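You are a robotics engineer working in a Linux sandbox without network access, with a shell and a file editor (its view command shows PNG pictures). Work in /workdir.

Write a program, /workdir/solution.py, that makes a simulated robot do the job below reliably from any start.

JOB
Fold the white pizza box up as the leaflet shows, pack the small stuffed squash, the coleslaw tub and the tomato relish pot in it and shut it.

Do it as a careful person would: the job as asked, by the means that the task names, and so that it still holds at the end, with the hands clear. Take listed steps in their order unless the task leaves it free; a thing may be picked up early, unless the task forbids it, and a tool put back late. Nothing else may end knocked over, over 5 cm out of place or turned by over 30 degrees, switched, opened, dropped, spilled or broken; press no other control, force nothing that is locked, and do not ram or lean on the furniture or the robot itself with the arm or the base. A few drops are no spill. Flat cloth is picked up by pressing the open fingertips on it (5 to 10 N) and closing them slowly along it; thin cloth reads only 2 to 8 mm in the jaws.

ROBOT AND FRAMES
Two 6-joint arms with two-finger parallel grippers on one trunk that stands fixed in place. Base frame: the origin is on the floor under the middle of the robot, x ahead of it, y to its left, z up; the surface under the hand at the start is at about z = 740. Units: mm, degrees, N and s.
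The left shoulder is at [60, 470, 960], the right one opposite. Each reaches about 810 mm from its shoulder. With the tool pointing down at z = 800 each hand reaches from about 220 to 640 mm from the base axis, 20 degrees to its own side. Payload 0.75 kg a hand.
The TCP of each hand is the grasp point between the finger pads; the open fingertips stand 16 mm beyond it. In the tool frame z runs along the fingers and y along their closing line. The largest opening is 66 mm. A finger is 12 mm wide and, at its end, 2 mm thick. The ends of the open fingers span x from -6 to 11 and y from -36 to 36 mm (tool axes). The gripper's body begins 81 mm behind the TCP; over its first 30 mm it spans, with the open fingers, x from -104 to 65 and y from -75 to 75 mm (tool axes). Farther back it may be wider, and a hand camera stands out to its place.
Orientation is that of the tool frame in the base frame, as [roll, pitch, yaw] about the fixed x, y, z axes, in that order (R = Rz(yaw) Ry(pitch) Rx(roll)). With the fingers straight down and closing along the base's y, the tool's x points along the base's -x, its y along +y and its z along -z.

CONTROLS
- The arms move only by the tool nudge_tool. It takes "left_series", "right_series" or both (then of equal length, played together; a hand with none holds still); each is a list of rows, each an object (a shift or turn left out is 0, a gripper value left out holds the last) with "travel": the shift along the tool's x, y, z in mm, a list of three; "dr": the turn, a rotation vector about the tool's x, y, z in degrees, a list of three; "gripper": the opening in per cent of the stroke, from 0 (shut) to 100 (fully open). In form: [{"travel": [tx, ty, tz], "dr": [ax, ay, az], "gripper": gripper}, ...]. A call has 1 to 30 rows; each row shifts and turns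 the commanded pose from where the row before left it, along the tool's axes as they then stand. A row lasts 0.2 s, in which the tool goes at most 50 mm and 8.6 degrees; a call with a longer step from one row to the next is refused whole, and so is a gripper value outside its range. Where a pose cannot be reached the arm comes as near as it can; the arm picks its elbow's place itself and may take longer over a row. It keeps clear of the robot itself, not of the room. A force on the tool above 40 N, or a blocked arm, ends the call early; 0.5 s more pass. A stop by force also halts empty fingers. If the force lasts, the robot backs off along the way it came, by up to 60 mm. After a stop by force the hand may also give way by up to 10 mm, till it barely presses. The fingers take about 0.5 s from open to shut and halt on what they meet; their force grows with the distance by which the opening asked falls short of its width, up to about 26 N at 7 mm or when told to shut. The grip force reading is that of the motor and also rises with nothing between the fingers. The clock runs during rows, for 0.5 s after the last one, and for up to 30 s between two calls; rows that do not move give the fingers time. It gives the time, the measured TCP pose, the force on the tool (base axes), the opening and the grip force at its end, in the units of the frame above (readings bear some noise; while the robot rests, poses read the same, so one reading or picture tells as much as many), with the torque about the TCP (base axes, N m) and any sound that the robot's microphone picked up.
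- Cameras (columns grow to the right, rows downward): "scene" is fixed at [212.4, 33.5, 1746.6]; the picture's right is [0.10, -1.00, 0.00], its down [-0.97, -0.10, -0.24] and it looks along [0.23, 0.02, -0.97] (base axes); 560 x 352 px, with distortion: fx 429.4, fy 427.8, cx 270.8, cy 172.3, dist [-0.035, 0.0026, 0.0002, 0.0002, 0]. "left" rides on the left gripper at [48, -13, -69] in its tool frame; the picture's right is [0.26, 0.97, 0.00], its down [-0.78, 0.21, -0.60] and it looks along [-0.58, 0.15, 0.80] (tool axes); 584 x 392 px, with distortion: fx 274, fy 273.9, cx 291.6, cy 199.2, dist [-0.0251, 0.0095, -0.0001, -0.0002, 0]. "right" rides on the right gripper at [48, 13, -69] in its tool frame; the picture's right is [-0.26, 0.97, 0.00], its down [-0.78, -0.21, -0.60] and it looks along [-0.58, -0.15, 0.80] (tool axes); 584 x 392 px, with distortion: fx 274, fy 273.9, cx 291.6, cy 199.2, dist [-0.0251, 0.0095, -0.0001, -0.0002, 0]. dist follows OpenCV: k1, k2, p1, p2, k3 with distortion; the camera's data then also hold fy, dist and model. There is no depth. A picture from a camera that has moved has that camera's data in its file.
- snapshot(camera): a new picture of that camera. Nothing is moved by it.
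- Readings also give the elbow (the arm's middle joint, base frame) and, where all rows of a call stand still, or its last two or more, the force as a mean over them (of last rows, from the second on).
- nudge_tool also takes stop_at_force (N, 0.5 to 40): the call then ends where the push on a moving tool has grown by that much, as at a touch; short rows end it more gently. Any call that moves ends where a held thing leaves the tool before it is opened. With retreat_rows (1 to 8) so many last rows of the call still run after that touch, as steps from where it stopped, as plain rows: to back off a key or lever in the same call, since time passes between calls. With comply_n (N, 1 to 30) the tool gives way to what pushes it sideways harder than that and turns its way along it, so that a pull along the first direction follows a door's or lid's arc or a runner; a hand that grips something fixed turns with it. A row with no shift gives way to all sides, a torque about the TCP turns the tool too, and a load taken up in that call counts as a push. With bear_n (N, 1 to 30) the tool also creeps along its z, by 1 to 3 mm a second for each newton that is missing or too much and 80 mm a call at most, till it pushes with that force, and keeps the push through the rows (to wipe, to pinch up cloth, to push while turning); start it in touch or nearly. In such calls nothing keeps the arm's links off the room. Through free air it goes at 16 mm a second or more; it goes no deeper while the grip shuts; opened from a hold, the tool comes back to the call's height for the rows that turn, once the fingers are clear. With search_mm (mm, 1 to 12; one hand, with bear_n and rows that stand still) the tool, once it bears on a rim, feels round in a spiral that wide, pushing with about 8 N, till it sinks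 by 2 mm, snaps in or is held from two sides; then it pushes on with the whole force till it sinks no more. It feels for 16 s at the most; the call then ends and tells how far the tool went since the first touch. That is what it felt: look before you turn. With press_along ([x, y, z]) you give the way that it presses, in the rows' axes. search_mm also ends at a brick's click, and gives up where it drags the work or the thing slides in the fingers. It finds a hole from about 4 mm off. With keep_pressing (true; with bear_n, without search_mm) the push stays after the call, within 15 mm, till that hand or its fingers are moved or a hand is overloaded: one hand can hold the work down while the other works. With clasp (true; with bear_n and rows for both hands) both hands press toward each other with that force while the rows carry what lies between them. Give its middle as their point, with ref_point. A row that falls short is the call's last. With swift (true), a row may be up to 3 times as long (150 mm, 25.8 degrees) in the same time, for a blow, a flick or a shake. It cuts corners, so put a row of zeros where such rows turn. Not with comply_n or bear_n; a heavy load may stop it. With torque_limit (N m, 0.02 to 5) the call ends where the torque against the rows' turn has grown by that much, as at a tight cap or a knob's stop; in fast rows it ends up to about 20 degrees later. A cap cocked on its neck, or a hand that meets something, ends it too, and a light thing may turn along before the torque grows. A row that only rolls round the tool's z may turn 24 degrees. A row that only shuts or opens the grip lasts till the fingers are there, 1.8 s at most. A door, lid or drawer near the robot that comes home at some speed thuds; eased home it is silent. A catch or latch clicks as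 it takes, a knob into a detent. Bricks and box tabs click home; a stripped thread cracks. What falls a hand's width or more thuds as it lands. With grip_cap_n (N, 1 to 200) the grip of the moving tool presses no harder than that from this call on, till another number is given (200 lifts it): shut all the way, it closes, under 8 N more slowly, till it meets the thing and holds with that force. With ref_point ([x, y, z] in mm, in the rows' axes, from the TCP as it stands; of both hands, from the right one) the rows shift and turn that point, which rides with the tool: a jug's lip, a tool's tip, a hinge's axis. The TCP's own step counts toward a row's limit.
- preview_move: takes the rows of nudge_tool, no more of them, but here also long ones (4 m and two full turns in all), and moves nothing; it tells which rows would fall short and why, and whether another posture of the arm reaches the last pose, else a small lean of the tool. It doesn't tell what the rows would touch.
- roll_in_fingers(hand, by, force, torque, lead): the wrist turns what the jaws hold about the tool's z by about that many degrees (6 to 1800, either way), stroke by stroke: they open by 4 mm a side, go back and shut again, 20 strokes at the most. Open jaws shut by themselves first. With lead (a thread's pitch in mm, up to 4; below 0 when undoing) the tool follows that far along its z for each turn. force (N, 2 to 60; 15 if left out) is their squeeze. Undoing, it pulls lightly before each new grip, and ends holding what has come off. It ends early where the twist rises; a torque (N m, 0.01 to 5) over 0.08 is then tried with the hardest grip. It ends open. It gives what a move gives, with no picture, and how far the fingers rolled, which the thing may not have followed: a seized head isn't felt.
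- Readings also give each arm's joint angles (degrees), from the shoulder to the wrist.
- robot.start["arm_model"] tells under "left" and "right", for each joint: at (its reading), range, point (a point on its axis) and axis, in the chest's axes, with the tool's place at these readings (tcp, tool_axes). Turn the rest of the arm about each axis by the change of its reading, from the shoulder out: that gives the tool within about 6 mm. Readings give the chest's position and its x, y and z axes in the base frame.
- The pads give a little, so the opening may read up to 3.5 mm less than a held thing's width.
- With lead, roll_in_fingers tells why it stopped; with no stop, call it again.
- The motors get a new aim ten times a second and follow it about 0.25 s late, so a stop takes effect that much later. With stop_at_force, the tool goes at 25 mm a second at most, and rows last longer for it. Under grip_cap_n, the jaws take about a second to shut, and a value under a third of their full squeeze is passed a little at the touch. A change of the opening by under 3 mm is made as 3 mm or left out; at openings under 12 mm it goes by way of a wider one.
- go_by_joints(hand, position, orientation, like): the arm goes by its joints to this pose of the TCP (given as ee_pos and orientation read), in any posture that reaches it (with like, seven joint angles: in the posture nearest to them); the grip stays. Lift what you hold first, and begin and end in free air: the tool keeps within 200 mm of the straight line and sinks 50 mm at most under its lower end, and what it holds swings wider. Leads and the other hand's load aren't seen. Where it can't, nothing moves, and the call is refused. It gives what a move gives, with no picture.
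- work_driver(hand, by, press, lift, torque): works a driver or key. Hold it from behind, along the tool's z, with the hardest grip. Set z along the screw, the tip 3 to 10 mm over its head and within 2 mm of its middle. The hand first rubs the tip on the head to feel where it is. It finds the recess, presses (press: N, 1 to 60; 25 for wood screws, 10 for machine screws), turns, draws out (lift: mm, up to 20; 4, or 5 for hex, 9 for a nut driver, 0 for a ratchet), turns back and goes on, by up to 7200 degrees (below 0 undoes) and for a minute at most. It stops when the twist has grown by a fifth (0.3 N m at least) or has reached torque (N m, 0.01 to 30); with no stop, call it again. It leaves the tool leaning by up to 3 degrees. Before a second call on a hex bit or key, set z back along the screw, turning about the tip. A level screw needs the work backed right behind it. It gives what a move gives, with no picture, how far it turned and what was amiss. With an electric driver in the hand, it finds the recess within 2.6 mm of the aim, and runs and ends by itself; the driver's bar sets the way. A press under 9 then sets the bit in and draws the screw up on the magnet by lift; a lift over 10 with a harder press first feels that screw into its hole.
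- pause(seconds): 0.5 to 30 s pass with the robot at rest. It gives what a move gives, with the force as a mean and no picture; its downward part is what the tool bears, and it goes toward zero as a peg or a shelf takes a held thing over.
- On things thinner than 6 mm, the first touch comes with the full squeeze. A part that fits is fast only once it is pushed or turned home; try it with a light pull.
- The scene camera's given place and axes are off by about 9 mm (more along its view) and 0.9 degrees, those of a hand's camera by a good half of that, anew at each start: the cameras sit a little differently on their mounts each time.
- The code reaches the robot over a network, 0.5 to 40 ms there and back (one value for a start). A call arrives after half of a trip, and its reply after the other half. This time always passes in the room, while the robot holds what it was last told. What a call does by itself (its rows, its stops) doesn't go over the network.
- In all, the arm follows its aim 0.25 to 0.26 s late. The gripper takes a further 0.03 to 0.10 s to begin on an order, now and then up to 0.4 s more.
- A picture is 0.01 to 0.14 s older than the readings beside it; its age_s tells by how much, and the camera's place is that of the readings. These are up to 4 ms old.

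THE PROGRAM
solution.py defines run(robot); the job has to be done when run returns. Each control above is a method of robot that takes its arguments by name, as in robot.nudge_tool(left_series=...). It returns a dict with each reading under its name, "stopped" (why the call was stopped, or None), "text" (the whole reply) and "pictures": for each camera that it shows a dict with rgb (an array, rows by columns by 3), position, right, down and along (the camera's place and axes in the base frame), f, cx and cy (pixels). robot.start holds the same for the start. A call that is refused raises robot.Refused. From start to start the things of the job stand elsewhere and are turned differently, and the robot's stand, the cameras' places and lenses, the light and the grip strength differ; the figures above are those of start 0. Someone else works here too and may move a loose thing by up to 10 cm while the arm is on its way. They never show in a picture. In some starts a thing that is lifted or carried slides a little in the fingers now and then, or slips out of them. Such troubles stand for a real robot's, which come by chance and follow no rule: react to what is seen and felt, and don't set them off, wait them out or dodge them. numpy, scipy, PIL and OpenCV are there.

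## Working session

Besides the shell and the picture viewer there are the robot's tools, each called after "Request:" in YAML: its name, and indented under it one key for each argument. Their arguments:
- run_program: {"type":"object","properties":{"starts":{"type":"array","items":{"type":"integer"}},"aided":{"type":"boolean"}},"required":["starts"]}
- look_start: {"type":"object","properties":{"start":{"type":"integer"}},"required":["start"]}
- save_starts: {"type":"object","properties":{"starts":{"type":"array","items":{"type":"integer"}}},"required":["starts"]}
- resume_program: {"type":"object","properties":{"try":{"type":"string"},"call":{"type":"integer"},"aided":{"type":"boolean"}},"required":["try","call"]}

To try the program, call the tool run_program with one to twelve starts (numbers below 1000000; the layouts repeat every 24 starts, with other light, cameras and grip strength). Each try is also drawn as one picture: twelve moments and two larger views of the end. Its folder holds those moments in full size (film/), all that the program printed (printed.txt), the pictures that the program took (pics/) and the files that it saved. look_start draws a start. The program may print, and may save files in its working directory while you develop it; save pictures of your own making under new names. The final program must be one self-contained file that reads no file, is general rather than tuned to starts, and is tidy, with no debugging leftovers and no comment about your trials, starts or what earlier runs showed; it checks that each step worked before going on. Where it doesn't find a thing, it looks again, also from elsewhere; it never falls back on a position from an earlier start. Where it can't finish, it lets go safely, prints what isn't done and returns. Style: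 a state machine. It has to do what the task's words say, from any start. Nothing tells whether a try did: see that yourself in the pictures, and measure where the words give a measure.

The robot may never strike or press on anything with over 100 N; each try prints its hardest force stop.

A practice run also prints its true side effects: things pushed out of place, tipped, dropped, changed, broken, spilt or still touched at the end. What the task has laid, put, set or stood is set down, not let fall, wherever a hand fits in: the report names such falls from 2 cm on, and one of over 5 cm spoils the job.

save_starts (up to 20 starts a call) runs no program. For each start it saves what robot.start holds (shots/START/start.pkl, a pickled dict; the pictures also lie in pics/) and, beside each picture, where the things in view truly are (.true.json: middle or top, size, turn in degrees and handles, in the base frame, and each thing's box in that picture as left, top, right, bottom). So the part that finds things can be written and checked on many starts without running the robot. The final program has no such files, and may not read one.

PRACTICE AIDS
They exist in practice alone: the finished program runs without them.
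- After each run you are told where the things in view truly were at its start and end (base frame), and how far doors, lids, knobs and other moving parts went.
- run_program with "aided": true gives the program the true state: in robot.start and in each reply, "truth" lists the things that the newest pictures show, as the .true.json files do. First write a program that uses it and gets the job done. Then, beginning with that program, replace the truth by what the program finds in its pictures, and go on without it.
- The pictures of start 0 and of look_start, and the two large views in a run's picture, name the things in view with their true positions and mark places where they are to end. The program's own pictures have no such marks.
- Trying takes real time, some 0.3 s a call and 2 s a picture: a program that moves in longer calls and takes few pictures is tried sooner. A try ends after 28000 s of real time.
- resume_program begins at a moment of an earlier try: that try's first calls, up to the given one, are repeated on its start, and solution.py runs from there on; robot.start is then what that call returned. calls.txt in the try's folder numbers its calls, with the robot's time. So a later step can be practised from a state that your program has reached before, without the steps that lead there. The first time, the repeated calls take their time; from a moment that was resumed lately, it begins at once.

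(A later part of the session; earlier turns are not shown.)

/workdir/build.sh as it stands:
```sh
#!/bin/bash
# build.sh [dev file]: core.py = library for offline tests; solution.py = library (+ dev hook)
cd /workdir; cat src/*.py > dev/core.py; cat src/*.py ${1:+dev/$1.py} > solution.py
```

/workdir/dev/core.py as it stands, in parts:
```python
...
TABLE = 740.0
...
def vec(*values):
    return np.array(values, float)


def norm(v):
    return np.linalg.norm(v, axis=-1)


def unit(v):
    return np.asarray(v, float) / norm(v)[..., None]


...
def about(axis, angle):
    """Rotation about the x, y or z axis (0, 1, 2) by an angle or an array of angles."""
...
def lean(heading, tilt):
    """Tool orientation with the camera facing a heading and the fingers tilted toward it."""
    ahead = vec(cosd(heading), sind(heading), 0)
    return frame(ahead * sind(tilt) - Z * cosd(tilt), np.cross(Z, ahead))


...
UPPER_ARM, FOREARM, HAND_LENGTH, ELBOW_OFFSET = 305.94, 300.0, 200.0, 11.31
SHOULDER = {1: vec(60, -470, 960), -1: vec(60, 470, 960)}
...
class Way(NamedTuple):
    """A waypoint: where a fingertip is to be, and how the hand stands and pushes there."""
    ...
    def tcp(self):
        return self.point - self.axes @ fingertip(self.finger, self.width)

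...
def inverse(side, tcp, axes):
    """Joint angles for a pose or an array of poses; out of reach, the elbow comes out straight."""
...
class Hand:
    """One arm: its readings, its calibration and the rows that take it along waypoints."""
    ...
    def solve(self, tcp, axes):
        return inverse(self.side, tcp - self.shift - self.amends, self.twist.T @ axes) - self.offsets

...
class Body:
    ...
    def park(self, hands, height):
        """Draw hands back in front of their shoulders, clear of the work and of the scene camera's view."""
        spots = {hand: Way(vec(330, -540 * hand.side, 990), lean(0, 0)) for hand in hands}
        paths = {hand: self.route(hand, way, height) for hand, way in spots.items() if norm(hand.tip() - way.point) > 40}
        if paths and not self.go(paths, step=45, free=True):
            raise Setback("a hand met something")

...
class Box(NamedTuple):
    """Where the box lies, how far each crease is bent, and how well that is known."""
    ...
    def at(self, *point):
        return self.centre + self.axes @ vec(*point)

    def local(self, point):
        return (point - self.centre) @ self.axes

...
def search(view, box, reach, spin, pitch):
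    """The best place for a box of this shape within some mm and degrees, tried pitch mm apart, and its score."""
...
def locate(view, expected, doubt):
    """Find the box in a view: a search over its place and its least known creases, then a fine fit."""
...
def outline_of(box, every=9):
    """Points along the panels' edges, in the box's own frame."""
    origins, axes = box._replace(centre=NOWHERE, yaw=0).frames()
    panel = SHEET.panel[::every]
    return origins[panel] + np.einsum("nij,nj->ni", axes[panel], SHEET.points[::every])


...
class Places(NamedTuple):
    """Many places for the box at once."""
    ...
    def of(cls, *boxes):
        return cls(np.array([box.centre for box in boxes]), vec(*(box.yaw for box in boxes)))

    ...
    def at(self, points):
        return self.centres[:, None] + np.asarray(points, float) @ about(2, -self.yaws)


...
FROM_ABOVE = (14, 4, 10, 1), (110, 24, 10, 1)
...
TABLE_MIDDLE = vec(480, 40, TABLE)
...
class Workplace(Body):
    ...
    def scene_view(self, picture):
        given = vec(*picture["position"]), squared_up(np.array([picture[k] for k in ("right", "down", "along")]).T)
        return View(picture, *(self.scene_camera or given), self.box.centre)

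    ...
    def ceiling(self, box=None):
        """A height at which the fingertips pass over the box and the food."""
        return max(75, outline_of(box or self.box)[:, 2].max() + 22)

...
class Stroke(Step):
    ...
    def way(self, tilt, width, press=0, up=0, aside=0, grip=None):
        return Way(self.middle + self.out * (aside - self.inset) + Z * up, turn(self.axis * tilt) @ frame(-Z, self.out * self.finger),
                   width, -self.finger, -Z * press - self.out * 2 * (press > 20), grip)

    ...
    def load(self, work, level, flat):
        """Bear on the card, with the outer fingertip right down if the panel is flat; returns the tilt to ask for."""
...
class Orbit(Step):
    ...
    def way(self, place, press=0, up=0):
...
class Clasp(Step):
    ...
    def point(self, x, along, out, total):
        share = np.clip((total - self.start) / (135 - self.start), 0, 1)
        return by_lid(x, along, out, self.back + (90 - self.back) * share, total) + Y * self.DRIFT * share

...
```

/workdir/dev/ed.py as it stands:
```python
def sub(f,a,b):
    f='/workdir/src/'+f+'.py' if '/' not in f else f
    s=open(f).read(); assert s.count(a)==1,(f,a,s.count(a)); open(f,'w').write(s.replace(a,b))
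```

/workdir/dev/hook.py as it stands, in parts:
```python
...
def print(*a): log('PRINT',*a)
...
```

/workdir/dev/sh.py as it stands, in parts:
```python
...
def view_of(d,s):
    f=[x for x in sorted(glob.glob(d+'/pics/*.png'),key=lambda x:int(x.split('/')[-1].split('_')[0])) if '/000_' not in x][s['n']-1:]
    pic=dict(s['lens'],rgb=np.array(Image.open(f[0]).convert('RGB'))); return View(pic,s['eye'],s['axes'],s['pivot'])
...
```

```bash
cd /workdir; for k in 127 132 133 134 135 136 137 138 139 140 141 142; do python3 -c "
import json;d=json.load(open('runs/113_start$k/pics/000_scene.json'));print($k,$k%24,d['position'])"; grep -m1 "LOOK 1 scene" runs/113_start$k/out.txt; done; for k in 120 121 122 123 124 125 126 128 129 130 131; do python3 -c "
import json;d=json.load(open('runs/112_start$k/pics/000_scene.json'));print($k,$k%24,d['position'])"; grep -m1 "LOOK 1 scene" runs/112_start$k/out.txt; done; ls -d runs/*_start21 runs/*_start45 runs/*_start69 runs/*_start93 runs/*_start117 2>/dev/null; ls shots
```

```text
127 7 [161.9, -57.9, 1740.8]
  LOOK 1 scene 100 0.70 blur 1.0 moved [-112.5 125.7] -1.3 err [-12.5 -0.5] -0.3 rise 12.2 [-0.2 -0.5] 0.8s
132 12 [259.8, -178.5, 1752.4]
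  LOOK 1 scene 131 0.82 blur 0.6 moved [-15.5 -13.8] -1.5 err [-17.5 0.2] -1.5 rise -10.5 [-0.2 0.3] 0.1s
133 13 [160.2, 153.3, 1768.8]
  LOOK 1 scene 130 0.85 blur 0.8 moved [5.0 107.1] 22.8 err [14.9 -0.8] -0.2 rise -1.8 [-0.1 0.2] 0.9s
134 14 [102.0, 57.5, 2008.6]
  LOOK 1 scene 126 0.85 blur 1.0 moved [-31.8 -76.2] -10.9 err [0.7 -23.5] 0.1 rise -16.5 [0.9 0.1] 1.0s
135 15 [281.7, -140.0, 1812.2]
  LOOK 1 scene 151 0.85 blur 0.5 moved [6.9 108.9] 20.0 err [1.9 5.6] 0.0 rise -16.4 [-0.4 0.5] 1.0s
136 16 [172.3, -29.5, 1802.8]
  LOOK 1 scene 163 0.88 blur 0.5 moved [-73.8 67.9] 8.5 err [1.2 8.8] 1.5 rise -6.4 [-0.4 0.2] 1.0s
137 17 [-6.7, -8.9, 2111.4]
  LOOK 1 scene 130 0.85 blur 0.9 moved [-35.7 177.5] 13.3 err [25.6 29.5] 0.3 rise -11.0 [-0.8 0.8] 0.9s
138 18 [340.4, 89.8, 1768.2]
  LOOK 1 scene 132 0.85 blur 1.0 moved [105.4 -179.1] 9.2 err [12.9 -10.2] 0.2 rise -10.2 [-0.2 0.3] 1.1s
139 19 [139.5, -376.3, 1741.3]
  LOOK 1 scene 89 0.67 blur 0.7 moved [-3.8 -89.9] -6.3 err [2.0 -7.7] -0.3 rise -25.6 [0.1 0.6] 1.0s
140 20 [218.8, -240.0, 1780.1]
  LOOK 1 scene 88 0.76 blur 0.8 moved [15.6 107.6] -10.5 err [-1.6 1.3] 0.5 rise -21.3 [-0.3 0.4] 0.9s
141 21 [285.4, -706.3, 1435.4]
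  LOOK 1 scene FAILED box 404,-35 6
142 22 [96.1, -995.3, 1333.6]
  LOOK 1 scene 80 0.85 blur 2.2 moved [-112.3 -150.3] -2.4 err [-4.0 -9.4] -0.4 rise 4.2 [0.1 -0.3] 0.9s
120 0 [267.9, 284.3, 1709.5]
  LOOK 1 scene 116 0.85 blur 0.9 moved [7.9 140.1] -3.6 err [-9.6 5.3] 1.4 rise 2.4 [0.0 -0.3] 0.9s
121 1 [289.7, -90.1, 1764.6]
  LOOK 1 scene 149 0.84 blur 0.6 moved [84.6 -7.1] 11.7 err [23.4 -8.7] 0.7 rise 3.4 [-0.7 1.1] 0.9s
122 2 [235.2, -220.7, 1739.2]
  LOOK 1 scene 112 0.82 blur 0.7 moved [-37.7 74.5] -4.3 err [-1.5 11.4] -0.3 rise -18.3 [-0.1 0.5] 0.9s
123 3 [151.3, -306.8, 1776.8]
  LOOK 1 scene 96 0.79 blur 0.7 moved [-21.6 89.0] -11.3 err [-0.1 13.2] -0.3 rise -11.9 [0.1 0.4] 0.9s
124 4 [186.1, 213.3, 1731.2]
  LOOK 1 scene 116 0.85 blur 1.0 moved [8.1 66.0] -17.5 err [0.8 1.3] -0.5 rise -15.8 [0.1 0.2] 0.1s
125 5 [-268.4, -550.7, 1495.4]
  LOOK 1 scene 57 0.85 blur 1.4 moved [-78.4 -26.9] 1.8 err [-15.7 -8.3] -0.2 rise -3.3 [-0.1 -0.7] 0.1s
126 6 [238.7, -358.0, 1762.9]
  LOOK 1 scene 120 0.80 blur 0.7 moved [-4.1 -61.8] 2.9 err [5.8 -2.1] -0.1 rise -5.2 [0.3 0.5] 0.1s
128 8 [53.6, -261.2, 1759.8]
  LOOK 1 scene 142 0.74 blur 0.7 moved [-86.6 -3.7] 29.7 err [4.2 -5.5] -0.3 rise 3.5 [0.0 0.2] 0.9s
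129 9 [163.0, -277.1, 1784.1]
  LOOK 1 scene 166 0.88 blur 0.6 moved [36.8 -10.8] -13.1 err [7.5 39.2] 0.9 rise 8.2 [-0.9 0.0] 0.1s
130 10 [92.6, -392.9, 1716.7]
  LOOK 1 scene 146 0.89 blur 0.6 moved [-30.7 12.1] -3.8 err [-22.3 5.2] 1.2 rise -7.6 [0.2 -0.3] 0.1s
131 11 [81.7, -64.6, 2064.5]
  LOOK 1 scene 141 0.85 blur 0.8 moved [10.2 -15.5] -3.8 err [4.0 -11.3] 0.2 rise -0.8 [0.2 0.5] 0.1s
runs/099_start21
0
1
10
11
12
13
14
15
16
17
18
19
2
20
21
22
23
3
4
5
6
7
8
9
```

```bash
cd /workdir; grep -n "\.dark\|\.covered\|\.hidden" src/*.py; cat src/e_room.py | sed -n 1,126p; grep -m3 "LOOK . scene" runs/099_start21/out.txt
```

```text
src/d_see.py:22:        self.dark = np.maximum(red, green) < 66
src/d_see.py:23:        self.covered = cv2.morphologyEx(self.dark.astype("f4"), cv2.MORPH_OPEN, np.ones((8, 8), "u1"))
src/d_see.py:24:        self.hidden = cv2.dilate(self.covered, np.ones((9, 9), "u1"))
src/d_see.py:25:        for mask in (self.covered, self.hidden):
src/d_see.py:65:            clear, maps = 1 - self.hidden[::2, ::2], []
src/d_see.py:113:        clear = view.sample(view.hidden, line)[:, 3:-3] < .5
src/e_room.py:74:            green = cv2.erode((view.green > .55).astype("f4") * (1 - view.hidden), np.ones((3, 3), "u1"))
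src/e_room.py:75:            bright = (view.channels[0] < -np.log(110) / .3) * (1 - view.hidden)
src/i_pack.py:79:        seen = 1 - view.sample(view.covered, inner)
src/i_pack.py:123:        view, flesh = self.view, np.pad(np.clip(self.tone - 2.2, -1, 1) * (1 - self.view.covered), 25).astype("f4")
src/i_pack.py:130:            mask = cv2.fillConvexPoly(np.zeros_like(view.covered), skin, 1)


# ---------------------------------------------------------------- the room

def outline_of(box, every=9):
    """Points along the panels' edges, in the box's own frame."""
    origins, axes = box._replace(centre=NOWHERE, yaw=0).frames()
    panel = SHEET.panel[::every]
    return origins[panel] + np.einsum("nij,nj->ni", axes[panel], SHEET.points[::every])


def hull_of(way):
    """Points on the outside of a hand that stands at a waypoint."""
    narrowing = np.sign(HULL[:, 1]) * (HULL[:, 2] > -60) * (OPEN - way.width) / 2
    return way.tcp() + (HULL - np.outer(narrowing, Y)) @ way.axes.T


def gap(way, points):
    """About how near a hand that stands at a waypoint comes to any of these points."""
    hull, lens = hull_of(way), way.tcp() + np.array([(66, 28, -66), (66, -28, -66)]) @ way.axes.T
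    parts = hull[HULL[:, 2] >= -81], np.vstack([hull[HULL[:, 2] <= -81], lens])
    faces = [ConvexHull(part).equations for part in parts]
    return min((points @ face[:, :3].T + face[:, 3]).max(1).min() for face in faces)


class Places(NamedTuple):
    """Many places for the box at once."""
    centres: np.ndarray
    yaws: np.ndarray

    @classmethod
    def of(cls, *boxes):
        return cls(np.array([box.centre for box in boxes]), vec(*(box.yaw for box in boxes)))

    @classmethod
    def around(cls, box, turned):
        """A grid of places on the table, the first of which is the box's own."""
        def line(own, pitch, low, high):
            return [*np.arange(own, max(high, own + 1), pitch), *np.arange(own - pitch, low, -pitch)]

        x, y, yaw = np.array(list(itertools.product(line(box.centre[0], 12, 295, 545), line(box.centre[1], 20, -440, 55),
                                                    line(box.yaw, 10, -105, 45) if turned else [box.yaw]))).T
        return cls(np.column_stack([x, y, np.full(len(x), TABLE)]), yaw)

    def some(self, which):
        return Places(self.centres[which], self.yaws[which])

    def neighbours(self):
        """The pairs of places that lie next to each other, and how far apart they are."""
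        spots = np.column_stack([self.centres[:, :2], self.yaws])
        a, b = cKDTree(spots / (12, 20, 10)).query_pairs(1.8, output_type="ndarray").T
        return a, b, norm((spots[a] - spots[b]) * (1, 1, 3))

    def at(self, points):
        return self.centres[:, None] + np.asarray(points, float) @ about(2, -self.yaws)


class Room:
    """A map of the table top: its near edge, the tall leaflet, and all else that is not bare."""

    CELL = 4
    CORNER = vec(0, -1100)
    SHAPE = 260, 460

    def __init__(self, box, views):
        cells = self.CORNER + self.CELL * np.moveaxis(np.indices(self.SHAPE), 0, -1)
        cells = np.dstack([cells, np.full(self.SHAPE, TABLE)])
        bare, white, card = np.zeros((3, *self.SHAPE), "u1")
        for panel in PANELS:
            corners = np.array([box.at(*corner, 0)[:2] for corner in panel.outline])
            cv2.fillConvexPoly(card, np.int32((corners - self.CORNER) / self.CELL + .5)[:, ::-1], 1)
        for view in views:
            pixels, steep = view.pixels(cells), unit(view.eye - cells)[..., 2] > .35
            green = cv2.erode((view.green > .55).astype("f4") * (1 - view.hidden), np.ones((3, 3), "u1"))
            bright = (view.channels[0] < -np.log(110) / .3) * (1 - view.hidden)
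            bare |= steep & (view.sample(green, pixels) > .5)
            white |= steep & (view.sample(bright, pixels) > .5)
        self.edge = self.CORNER[0] + self.CELL * np.argmax(bare.sum(1) > 25)
        clear = bare | self._morph(card, cv2.MORPH_DILATE, 20) | (cells[..., 0] < self.edge + 8)
        things = self._morph(1 - self._morph(clear, cv2.MORPH_CLOSE, 28), cv2.MORPH_CLOSE, 20)
        white = self._morph(self._morph(white & things, cv2.MORPH_CLOSE, 12), cv2.MORPH_OPEN, 76)
        count, labels = cv2.connectedComponents(white)
        tall = np.zeros(self.SHAPE, "u1")
        if count > 1:
            sheet = cv2.findNonZero((labels == 1 + np.bincount(labels.ravel())[1:].argmax()).astype("u1"))
            tall = things & self._morph(cv2.fillConvexPoly(tall, cv2.convexHull(sheet), 1), cv2.MORPH_DILATE, 76)
        self.tall, self.low = self._distance(tall), self._distance(things & (1 - tall))
        self.give = 0  # by how much the box may come nearer to things, where there is no other way

    def _morph(self, mask, operation, size):
        return cv2.morphologyEx(mask, operation, cv2.getStructuringElement(cv2.MORPH_ELLIPSE, (size // self.CELL,) * 2))

    def _distance(self, mask):
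        """Distance from the marked cells, below zero among them."""
        outside, inside = (np.minimum(cv2.distanceTransform(m, cv2.DIST_L2, 5), 200) for m in (1 - mask, mask))
        return self.CELL * (outside - inside)

    def clearance(self, points, low=True):
        """How far points are from the robot's platform, from the leaflet, which leans back, and from low things."""
        row, column = (np.clip(((points[..., k] - self.CORNER[k]) / self.CELL + .5).astype("i4"), 0, self.SHAPE[k] - 1)
                       for k in (0, 1))
        height = points[..., 2] - TABLE
        room = np.minimum(off_platform(points) + 6, self.tall[row, column] + .3 * height)
        return np.minimum(room, np.maximum(self.low[row, column], 2 * (height - 50)) + 10) if low else room

    def leeway(self, hand, ways, places, low=True):
        """For each place of the box, the mm that a hand has to spare along these waypoints of the box's frame."""
        spare = hand.spare(places.at([way.tcp() for way in ways]),
                           about(2, places.yaws)[:, None] @ np.array([way.axes for way in ways]))
        for way in ways:
            spare = np.minimum(spare, self.clearance(places.at(hull_of(way)), low).min(1) + 8)
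        return spare

    def footing(self, points, places):
        """For each place of the box, how far from the table's near edge these points of its frame lie."""
        return places.at(points)[..., 0].min(1) - self.edge

    def berth(self, box, places, drift=0):
        """For each place, the mm that the box has to spare after a drift toward its back.

        Its flaps may overhang the table's near edge.
        """
        floor = [(x * SIDE_X, y * WALL_Y - drift, 0) for x in (-1, 1) for y in (-1, 1)]
        points = places.at(outline_of(box) - Y * drift)
        spare = np.minimum(self.clearance(points) + 5 + self.give, off_platform(points) + np.where(points[..., 2] > TABLE + 55, 2, 11))
        return np.minimum(spare.min(1), self.footing(floor, places) + 40)
  LOOK 1 scene 174 0.87 blur 0.5 moved [-8.5 115.7] 5.6 err [7.5 -0.1] -0.4 rise -27.2 [-0.2 1.0] 0.9s
  LOOK 9 scene 175 0.88 blur 0.5 moved [0.0 0.0] -0.0 err [7.6 -0.1] -0.5 rise -27.1 [-0.1 1.0] 0.1s
```

```bash
cd /workdir; python3 - <<'E'
import glob,json,re
S={}
for f in glob.glob('runs/*_start*/pics/000_scene.json')+glob.glob('shots/*/pics/000_scene.json'):
    k=int(re.search(r'(?:start|shots/)(\d+)',f).group(1))
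    if k not in S: S[k]=json.load(open(f))
print(len(S))
for k,d in sorted(S.items()):
    p=d['position']
    if abs(p[1])>400 or p[2]<1650 or p[0]>400 or p[0]<-50: print(k,k%24,p,d['along'],round(d['f']))
E
```

```text
92
5 5 [-103.5, -298.4, 2120.7] [0.3623, 0.2215, -0.9053] 465
6 6 [177.0, -785.5, 1527.6] [0.2456, 0.6254, -0.7406] 328
14 14 [-266.7, -1060.5, 2156.8] [0.3654, 0.5312, -0.7644] 465
22 22 [162.0, -973.9, 1391.8] [0.2565, 0.6909, -0.6759] 395
29 5 [318.0, 807.9, 1814.0] [0.0764, -0.665, -0.7429] 465
33 9 [-68.9, -308.2, 2085.6] [0.3443, 0.1304, -0.9298] 465
50 2 [-94.7, 476.7, 1441.3] [0.5542, -0.5352, -0.6375] 465
52 4 [-75.2, -296.7, 2026.2] [0.3839, 0.2486, -0.8893] 465
53 5 [-293.4, -560.4, 1957.1] [0.4506, 0.3821, -0.8068] 465
62 14 [161.1, -412.6, 1752.7] [0.2067, 0.289, -0.9348] 336
79 7 [114.6, 515.9, 1544.1] [0.3275, -0.551, -0.7676] 418
81 9 [114.0, -443.6, 1748.6] [0.2346, 0.31, -0.9213] 373
97 1 [339.3, -433.6, 1719.6] [0.1759, 0.3824, -0.9071] 308
104 8 [-292.9, 209.5, 1445.4] [0.6862, -0.3358, -0.6453] 465
125 5 [-268.4, -550.7, 1495.4] [0.5955, 0.5045, -0.6252] 460
141 21 [285.4, -706.3, 1435.4] [0.1718, 0.731, -0.6604] 340
142 22 [96.1, -995.3, 1333.6] [0.3029, 0.747, -0.5917] 377
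```

```bash
cd /workdir/dev; cat > pk.py <<'E'
from core import *
import glob,json,re
S={}
for f in glob.glob('../runs/*_start*/pics/000_scene.json')+glob.glob('../shots/*/pics/000_scene.json'):
    k=int(re.search(r'(?:start|shots/)(\d+)',f).group(1))
    if k not in S: S[k]=json.load(open(f))
G=np.array([(x,y,TABLE) for x in range(280,600,30) for y in range(-480,300,30)],float)
def hides(side,way,eye):
    q=inverse(side,way.tcp(),way.axes)
    el=SHOULDER[side]+UPPER_ARM*(about(2,side*q[0])@about(1,q[1]+ELBOW_OFFSET))[:,2]
    c=SHOULDER[side],el,way.point+Z*HAND_LENGTH,way.point
    arm=np.concatenate([np.linspace(a,b,8) for a,b in zip(c,c[1:])])
    return np.mean(norm(np.cross(arm[:,None]-eye,unit(G-eye))).min(0)<65)
C=[(330,540),(320,380),(240,255),(200,700),(480,560)]
for side in (1,-1): print([inverse(side,Way(vec(x,-y*side,990),lean(0,0)).tcp(),lean(0,0)).round() for x,y in C])
for k,d in sorted(S.items()):
    H=np.array([[hides(s,Way(vec(x,-y*s,990),lean(0,0)),vec(*d['position'])) for x,y in C] for s in (1,-1)])
    if H[:,0].max()>.08: print(k,np.round(d['position']),(H*100).round().astype(int).tolist())
E
python3 pk.py; grep -h -A3 "name\|middle" ../shots/0/pics/*scene.true.json | head -5; python3 - <<'E'
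import json,glob,numpy as np
P={}
for f in glob.glob('/workdir/shots/*/pics/*scene.true.json'):
    d=json.load(open(f))
    for t in (d if isinstance(d,list) else d.get('things',[])):
        p=t.get('middle') or t.get('top')
        if p: P.setdefault(t['name'],[]).append(list(p)+list(t.get('size',[0,0,0]))[:3])
for n,v in P.items():
    try: v=np.array(v,float); print(n,len(v),v.min(0).round(),v.max(0).round())
    except Exception as e: print(n,e)
E
```

```text
[array([-14., -14., 115.,   0.,  78., -14.]), array([ 19., -14., 116.,   0.,  78.,  19.]), array([ 50., -13., 115.,   0.,  78.,  50.]), array([-58., -16., 117.,   0.,  78., -58.]), array([-12.,  15.,  81.,   0.,  84., -12.])]
[array([-14., -14., 115.,  -0.,  78., -14.]), array([ 19., -14., 116.,  -0.,  78.,  19.]), array([ 50., -13., 115.,  -0.,  78.,  50.]), array([-58., -16., 117.,  -0.,  78., -58.]), array([-12.,  15.,  81.,  -0.,  84., -12.])]
6 [ 177. -786. 1528.] [[71, 62, 19, 4, 68], [0, 0, 0, 0, 0]]
14 [ -267. -1060.  2157.] [[44, 39, 34, 31, 31], [0, 0, 0, 0, 0]]
22 [ 162. -974. 1392.] [[57, 38, 12, 63, 7], [0, 0, 0, 0, 0]]
50 [ -95.  477. 1441.] [[0, 0, 0, 0, 0], [12, 9, 35, 22, 0]]
53 [-293. -560. 1957.] [[23, 29, 47, 17, 19], [0, 0, 0, 0, 0]]
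125 [-268. -551. 1495.] [[36, 35, 51, 40, 24], [0, 0, 0, 0, 0]]
141 [ 285. -706. 1435.] [[64, 55, 8, 0, 78], [0, 0, 0, 0, 0]]
142 [  96. -995. 1334.] [[35, 31, 13, 88, 4], [0, 0, 0, 0, 0]]
{"time_s": 0.0, "things": [{"name": "white pizza box", "centre": [437.0, -16.0, 741.0], "size": [203.0, 173.0, 3.0], "yaw": 175.0, "tilt": 0, "foot_top_z": [740.0, 743.0], "box": [264, 130, 349, 225]}, {"name": "small stuffed squash", "centre": [590.0, 323.0, 768.0], "size": [56.0, 125.0, 37.0], "yaw": -76.0, "tilt": 0, "foot_top_z": [750.0, 787.0], "box": [161, 76, 186, 125]}, {"name": "white pizza box inside", "top": [437.0, -17.0, 743.0], "size": [176.0, 136.0], "yaw": 175.0}, {"name": "coleslaw tub", "centre": [473.0, 294.0, 769.0], "size": [56.0, 56.0, 38.0], "yaw": -76.0, "tilt": 0, "foot_top_z": [750.0, 788.0], "box": [165, 134, 190, 159]}, {"name": "tomato relish pot", "centre": [399.0, 275.0, 765.0], "size": [42.0, 42.0, 30.0], "yaw": -76.0, "tilt": 0, "foot_top_z": [750.0, 780.0], "box": [173, 169, 191, 187]}, {"name": "white pizza box right side", "centre": [311.0, -5.0, 741.0], "moves": "turns", "axis": [0.08, 1.0, 0.0], "pivot": [336.0, -7.0, 741.0], "now": 0.0, "shut_open": [90.0, 0.0], "box": [261, 211, 336, 245]}, {"name": "white pizza box right back ear", "centre": [302.0, -116.0, 741.0], "handles": [[305.0, -137.0, 741.0]], "moves": "turns", "axis": [-1.0, 0.08, 0.0], "pivot": [304.0, -88.0, 741.0], "now": 0.0, "shut_open": [90.0, 0.0], "box": [332, 225, 359, 246]}, {"name": "white pizza box back wall", "centre": [428.0, -127.0, 741.0], "moves": "turns", "axis": [-1.0, 0.08, 0.0], "pivot": [430.0, -102.0, 741.0], "now": -0.0, "shut_open": [90.0, 0.0], "box": [337, 143, 369, 228]}, {"name": "white pizza box right front ear", "centre": [321.0, 107.0, 741.0], "handles":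 [[327.0, 129.0, 741.0]], "moves": "turns", "axis": [1.0, -0.08, 0.0], "pivot": [318.0, 78.0, 741.0], "now": -0.0, "shut_open": [90.0, 0.0], "box": [237, 209, 265, 231]}, {"name": "white pizza box front wall", "centre": [446.0, 95.0, 741.0], "moves": "turns", "axis": [1.0, -0.08, 0.0], "pivot": [444.0, 71.0, 741.0], "now": -0.0, "shut_open": [90.0, 0.0], "box": [243, 127, 278, 212]}, {"name": "white pizza box wall top", "centre": [449.0, 123.0, 741.0], "moves": "turns", "axis": [1.0, -0.08, 0.0], "pivot": [448.0, 119.0, 741.0], "now": -0.0, "shut_open": [90.0, 0.0], "box": [240, 129, 259, 206]}, {"name": "white pizza box right lid wing", "centre": [303.0, -226.0, 741.0], "handles": [[288.0, -236.0, 741.0]], "moves": "turns", "axis": [0.08, 1.0, 0.0], "pivot": [322.0, -224.0, 741.0], "now": 0.0, "shut_open": [90.0, 0.0], "box": [360, 229, 417, 254]}, {"name": "white pizza box lid", "centre": [419.0, -232.0, 741.0], "moves": "turns", "axis": [-1.0, 0.08, 0.0], "pivot": [426.0, -151.0, 741.0], "now": 0.0, "shut_open": [90.0, 0.0], "box": [366, 147, 435, 231]}, {"name": "white pizza box left side", "centre": [563.0, -26.0, 741.0], "moves": "turns", "axis": [-0.08, -1.0, 0.0], "pivot": [538.0, -24.0, 741.0], "now": 0.0, "shut_open": [90.0, 0.0], "box": [279, 113, 348, 142]}, {"name": "white pizza box inner wall", "centre": [451.0, 150.0, 741.0], "handles": [[452.0, 166.0, 741.0]], "moves": "turns", "axis": [1.0, -0.08, 0.0], "pivot": [449.0, 126.0, 741.0], "now": -0.0, "shut_open": [90.0, 0.0], "box": [222, 126, 256, 206]}, {"name": "white pizza box left back ear", "centre": [553.0, -137.0, 741.0], "handles": [[542.0, -157.0, 741.0]], "moves": "turns", "axis": [-1.0, 0.08, 0.0], "pivot": [556.0, -109.0, 741.0], "now": 0.0, "shut_open": [90.0, 0.0], "box": [348, 124, 372, 145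]}]}
white pizza box inside 24 [ 311. -322.  743.  176.  136.] [511.  -9. 743. 176. 136.]
```

```bash
cd /workdir/dev; cat > dk.py <<'E'
from sh import *
for d in sorted(glob.glob('../runs/11[23]_start*')):
    S=pickle.load(open(d+'/shots.pkl','rb')); s=S[0]; v=view_of(d,s); b=Box(*s['box']); t=Box(*s['truth']); out=[]
    for th in (66,80,95):
        red,green,blue=cv2.split(v.colour)
        dark=(np.maximum(red,green)<66)|((np.maximum(red,green)<th)&(v.green<.5))
        v.covered=cv2.morphologyEx(dark.astype('f4'),cv2.MORPH_OPEN,np.ones((8,8),'u1')); v.hidden=cv2.dilate(v.covered,np.ones((9,9),'u1'))
        for m in (v.covered,v.hidden): m[:3]=m[-3:]=m[:,:3]=m[:,-3:]=1
        v._votes={}
        f=locate(v,b,FROM_ABOVE[1]); out.append('%4.0f %.2f %3.0f'%(f.score,f.share,norm(t.local(f.box.centre))))
    print(d[8:],*out,sep=' | ')
E
python3 dk.py
```

```text
112_start120 |  116 0.85  11 |  116 0.85  11 |  116 0.85  11
112_start121 |  149 0.84  25 |  149 0.84  25 |  149 0.84  25
112_start122 |  112 0.82  12 |   96 0.78  12 |   90 0.79  11
112_start123 |   96 0.79  13 |   92 0.78  13 |   92 0.78  13
112_start124 |  121 0.85   2 |  121 0.85   2 |  121 0.85   2
112_start125 |   63 0.90  19 |   63 0.90  19 |   63 0.91  19
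112_start126 |  122 0.80   6 |  122 0.80   6 |  124 0.83   6
112_start127 |  100 0.70  12 |   83 0.67  13 |   91 0.77  13
112_start128 |  142 0.74   7 |  153 0.83   7 |  156 0.89   7
112_start129 |  170 0.88  40 |  170 0.88  40 |  167 0.87  40
112_start130 |  148 0.89  23 |  148 0.89  23 |  147 0.88  23
112_start131 |  142 0.85  12 |  142 0.85  12 |  142 0.85  12
113_start127 |  100 0.70  12 |   83 0.67  13 |   91 0.77  13
113_start132 |  132 0.82  17 |  117 0.80  17 |  115 0.80  17
113_start133 |  130 0.85  15 |  130 0.85  15 |  130 0.85  15
113_start134 |  126 0.85  23 |  126 0.85  23 |  125 0.85  23
113_start135 |  151 0.85   6 |  148 0.84   6 |  148 0.84   6
113_start136 |  163 0.88   9 |  160 0.87   9 |  161 0.88   9
113_start137 |  130 0.85  39 |  130 0.85  39 |  126 0.85  39
113_start138 |  132 0.85  16 |  132 0.85  16 |  132 0.85  16
113_start139 |   89 0.67   8 |   90 0.67   8 |   88 0.68   8
113_start140 |   88 0.76   2 |   84 0.76   2 |   84 0.76   2
113_start141 |   44 0.59  22 |   57 0.79  22 |   58 0.83  22
113_start142 |   80 0.85  10 |   80 0.85  10 |   81 0.86  10
```

```bash
cd /workdir/dev; grep -n "park(\|picture(\"scene\")" ../src/*.py; grep -n "park\|see_from_above\|scene" hook.py; cat ed.py
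```

```text
../src/b_arm.py:351:    def park(self, hands, height):
../src/f_work.py:142:        self.park(self.hands.values(), self.ceiling())
../src/f_work.py:143:        picture = self.picture("scene")
../src/f_work.py:148:        fit = self.fit(self.scene_view(self.picture("scene")), FROM_ABOVE)
../src/f_work.py:211:        self.park(self.hands.values(), self.ceiling())
../src/f_work.py:212:        view = self.scene_view(self.picture("scene"))
../src/f_work.py:220:        self.park(self.hands.values(), self.ceiling())
../src/f_work.py:221:        view = self.scene_view(self.picture("scene"))
../src/f_work.py:228:            self.park([self.hands[-side]], self.ceiling())
../src/f_work.py:287:            self.park(self.hands.values(), self.ceiling())
../src/f_work.py:300:        self.park([self.hands[-side]], self.ceiling())
../src/h_lid.py:53:        work.park([work.right], work.ceiling() + 15)
../src/h_lid.py:190:        work.park([work.left], work.ceiling())
../src/j_main.py:122:        self.work.park(self.work.hands.values(), self.work.ceiling())
def sub(f,a,b):
    f='/workdir/src/'+f+'.py' if '/' not in f else f
    s=open(f).read(); assert s.count(a)==1,(f,a,s.count(a)); open(f,'w').write(s.replace(a,b))
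```

```bash
cd /workdir/dev; cat > _f.py <<'E'
from ed import sub
sub('b_arm','''def forward(side, joints):
    q = np.moveaxis(joints, -1, 0)
    waist = about(2, side * q[0])
    elbow = SHOULDER[side] + UPPER_ARM * (waist @ about(1, q[1] + ELBOW_OFFSET))[..., 2]
    forearm = waist @ about(1, q[1] + q[2])
    axes = forearm @ about(2, side * q[3]) @ about(1, q[4]) @ about(2, side * q[5])
    return elbow + FOREARM * forearm[..., 2] + HAND_LENGTH * axes[..., 2], axes
''','''def elbow_of(side, q):
    return SHOULDER[side] + UPPER_ARM * (about(2, side * q[0]) @ about(1, q[1] + ELBOW_OFFSET))[..., 2]


def forward(side, joints):
    q = np.moveaxis(joints, -1, 0)
    forearm = about(2, side * q[0]) @ about(1, q[1] + q[2])
    axes = forearm @ about(2, side * q[3]) @ about(1, q[4]) @ about(2, side * q[5])
    return elbow_of(side, q) + FOREARM * forearm[..., 2] + HAND_LENGTH * axes[..., 2], axes
''')
sub('b_arm','''    def raised(self, by):''','''    def parking(self, eye=None, sights=None):
        """Where the hand waits: before its shoulder, unless the arm would hide these points from a camera there."""
        def hidden(way):
            elbow = elbow_of(self.side, self.solve(way.tcp(), way.axes))
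            arm = np.linspace([SHOULDER[self.side], elbow, way.point], [elbow, *[way.point + Z * HAND_LENGTH] * 2], 8)
            return np.mean(norm(np.cross(arm.reshape(-1, 1, 3) - eye, unit(sights - eye))).min(0) < 65)

        usual, inward = (Way(vec(x, -y * self.side, 990), lean(0, 0)) for x, y in ((330, 540), (240, 255)))
        return inward if eye is not None and hidden(inward) + .1 < hidden(usual) else usual

    def raised(self, by):''')
sub('b_arm','''    def park(self, hands, height):
        """Draw hands back in front of their shoulders, clear of the work and of the scene camera's view."""
        spots = {hand: Way(vec(330, -540 * hand.side, 990), lean(0, 0)) for hand in hands}
''','''    def park(self, hands, height, *sight):
        """Draw hands back, clear of the work."""
        spots = {hand: hand.parking(*sight) for hand in hands}
''')
sub('f_work','''    def see_from_above(self):
        """Look for the box with the fixed camera, with both hands out of the way."""
        self.park(self.hands.values(), self.ceiling())
        picture = self.picture("scene")
''','''    def overview(self, sights=TABLE_SPOTS):
        """A picture by the fixed camera, with both arms out of its way to these points."""
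        self.park(self.hands.values(), self.ceiling(), vec(*self.robot.start["pictures"]["scene"]["position"]), sights)
        picture = self.picture("scene")
        self.park(self.hands.values(), self.ceiling())
        return picture

    def see_from_above(self):
        """Look for the box with the fixed camera."""
        picture = self.overview(Places.of(self.box).at(outline_of(self.box))[0])
''')
sub('f_work','''        self.park(self.hands.values(), self.ceiling())
        view = self.scene_view(self.picture("scene"))
        for food, packed''','''        view = self.scene_view(self.overview())
        for food, packed''')
sub('f_work','''        self.park(self.hands.values(), self.ceiling())
        view = self.scene_view(self.picture("scene"))
        for food in foods:''','''        view = self.scene_view(self.overview())
        for food in foods:''')
sub('f_work','''TABLE_MIDDLE = vec(480, 40, TABLE)
''','''TABLE_MIDDLE = vec(480, 40, TABLE)
TABLE_SPOTS = TABLE_MIDDLE + [(x, y, 0) for x in range(-180, 150, 30) for y in range(-390, 330, 30)]
''')
E
python3 _f.py; cd ..; ./build.sh; cd dev; python3 - <<'E'
from core import *
import pickle
st=pickle.load(open('../shots/0/start.pkl','rb'))
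h=Hand('right',st); l=Hand('left',st); b=Box(vec(420,-150,TABLE),0); S=Places.of(b).at(outline_of(b))[0]
for e in [(177,-786,1528),(-267,-1060,2157),(162,-974,1392),(-95,477,1441),(-293,-560,1957),(285,-706,1435),(96,-995,1334),(212,33,1746),(139,-376,1741),(318,808,1814)]:
    print(e,[x.parking(vec(*e),T).point[0] for x in (h,l) for T in (S,TABLE_SPOTS)])
E
```

```text
(177, -786, 1528) [np.float64(240.0), np.float64(240.0), np.float64(330.0), np.float64(330.0)]
(-267, -1060, 2157) [np.float64(240.0), np.float64(330.0), np.float64(330.0), np.float64(330.0)]
(162, -974, 1392) [np.float64(240.0), np.float64(240.0), np.float64(330.0), np.float64(330.0)]
(-95, 477, 1441) [np.float64(330.0), np.float64(330.0), np.float64(330.0), np.float64(330.0)]
(-293, -560, 1957) [np.float64(330.0), np.float64(330.0), np.float64(330.0), np.float64(330.0)]
(285, -706, 1435) [np.float64(240.0), np.float64(240.0), np.float64(330.0), np.float64(330.0)]
(96, -995, 1334) [np.float64(240.0), np.float64(240.0), np.float64(330.0), np.float64(330.0)]
(212, 33, 1746) [np.float64(330.0), np.float64(330.0), np.float64(330.0), np.float64(330.0)]
(139, -376, 1741) [np.float64(330.0), np.float64(330.0), np.float64(330.0), np.float64(330.0)]
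(318, 808, 1814) [np.float64(330.0), np.float64(330.0), np.float64(330.0), np.float64(330.0)]
```

```bash
cd /workdir/dev; python3 pv.py 112 113 | cut -c1-190
```

```text
112_120 [342.2 -179.6] 0 fw87 | y84 F6,23 s0 91 96 | y83 F2,25 s7 91 96 | y83 F2,13 s0 91 96 || z39 91 11 OK
112_121 [410.5 -261.4] -4 fw83 | y81 F7,23 s6 83 97 | y80 F4,23 s4 83 97 | y80 F2,14 s0 83 97 || z39 85 24 OK
112_122 [375.5 -128.9] 25 fw82 | y86 F8,22 s4 87 96 | y86 F5,24 s9 87 96 | y85 F2,11 s0 87 96 || z40 87 15 OK
112_123 [458.4 -210.9] 39 fw82 | y80 F5,11 s13 88 97 | y80 F5,20 s5 88 97 | y79 F1,14 s0 88 97 || z48 81 13 OK
112_124 [324.0 -178.2] 1 fw83 | y82 F5,21 s0 91 95 | y82 F3,22 s6 91 95 | y81 F2,8 s0 91 95 || z40 91 11 OK
112_125 [359.9 -215.3] 11 fw88 | y79 F7,24 s1 88 98 | y78 F4,27 s9 88 98 | y78 F1,14 s0 88 98 || z40 88 13 OK
112_126 [407.2 -208.0] 13 fw82 | y84 F8,22 s4 82 96 | y84 F5,23 s13 82 96 | y84 F1,14 s0 82 96 || z41 83 26 OK
112_127 [321.1 -150.2] 17 fw78 | y80 F7,23 s0 86 97 | y78 F4,23 s3 88 97 | y76 F0,14 s1 88 97 || z42 88 10 OK
112_128 [377.6 -225.8] 6 fw85 | y85 F7,24 s5 85 97 | y83 F4,26 s4 88 97 | y83 F3,13 s0 88 97 || z38 88 16 OK
112_129 [394.5 -255.4] -5 fw82 | y82 F6,24 s5 82 94 | y82 F5,27 s6 82 94 | y82 F0,15 s0 82 94 || z40 84 28 OK
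112_130 [387.0 -227.1] 5 fw85 | y87 F8,21 s5 85 96 | y86 F5,23 s5 85 96 | y86 F1,12 s0 85 96 || z40 86 14 OK
112_131 [381.0 -203.7] 4 fw82 | y90 F6,23 s7 82 99 | y90 F4,22 s5 82 99 | y89 F0,13 s3 82 94 || z43 84 23 OK
113_127 [320.8 -155.0] 17 fw78 | y79 F7,22 s0 87 98 | y77 F4,24 s6 89 98 | y76 F3,11 s0 89 98 || z40 89 12 OK
113_132 [427.6 -259.5] 0 fw86 | y84 F7,25 s0 86 98 | y84 F5,25 s9 88 98 | y83 F1,15 s0 88 98 || z41 88 14 OK
113_133 [435.5 -182.3] 31 fw84 | y81 F7,22 s13 87 98 | y81 F5,22 s9 87 98 | y80 F2,6 s0 87 98 || z41 87 12 OK
113_134 [381.4 -236.7] -1 fw77 | y90 F6,23 s4 79 98 | y86 F4,24 s2 84 98 | y85 F4,11 s0 84 96 || z42 86 17 OK
113_135 [422.3 -135.7] 37 fw84 | y82 F8,23 s13 87 97 | y81 F5,24 s5 89 97 | y81 F2,12 s0 89 97 || z44 89 8 OK
113_136 [324.7 -184.0] 5 fw83 | y83 F5,24 s7 83 98 | y83 F5,23 s4 83 98 | y83 F2,14 s1 83 96 || z40 85 24 OK
113_137 [425.6 -209.1] 37 fw85 | y76 F8,22 s12 87 98 | y76 F6,22 s11 87 98 | y75 F2,10 s1 87 98 || z43 87 10 OK
113_138 [431.5 -282.7] 1 fw79 | y86 F7,20 s4 83 99 | y83 F5,22 s4 86 99 | y82 F4,8 s0 86 96 || z42 87 10 OK
113_139 [369.6 -179.4] 14 fw77 | y91 F6,21 s7 77 100 | y88 F3,21 s5 82 100 | y86 F1,13 s0 82 94 || z47 82 11 GIVEUP
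113_139 [370.8 -175.1] 14 fw76 | y91 F7,22 s6 76 101 | y89 F4,23 s4 78 101 | y87 F-0,16 s2 78 95 || z48 80 15 GIVEUP
113_139 [363.7 -163.3] 15 fw76 | y89 F6,22 s4 80 98 | y90 F4,24 s11 80 98 | y88 F-0,16 s0 80 94 || z49 80 11 GIVEUP
113_139 [375.0 -174.2] 11 fw76 | y86 F6,22 s0 83 98 | y85 F2,24 s8 83 98 | y84 F1,12 s0 83 96 || z44 85 15 OK
113_140 [470.6 -206.0] 42 fw88 | y84 F6,22 s21 88 97 | y83 F5,23 s7 90 97 | y82 F1,18 s0 90 97 || z44 90 6 OK
113_141 [365.7 -135.4] 26 fw84 | y79 F4,23 s5 91 97 | y78 F5,22 s4 91 97 | y78 F2,11 s0 91 97 || z42 89 10 OK
113_142 [368.5 -246.3] -6 fw75 | y94 F5,21 s5 75 102 | y93 F4,23 s2 78 102 | y89 F2,11 s1 81 95 || z50 78 16 GIVEUP
113_142 [339.3 -272.3] 5 fw82 | y87 F8,26 s0 84 98 | y85 F3,26 s7 86 98 | y84 F1,12 s0 86 98 || z42 86 12 OK
```

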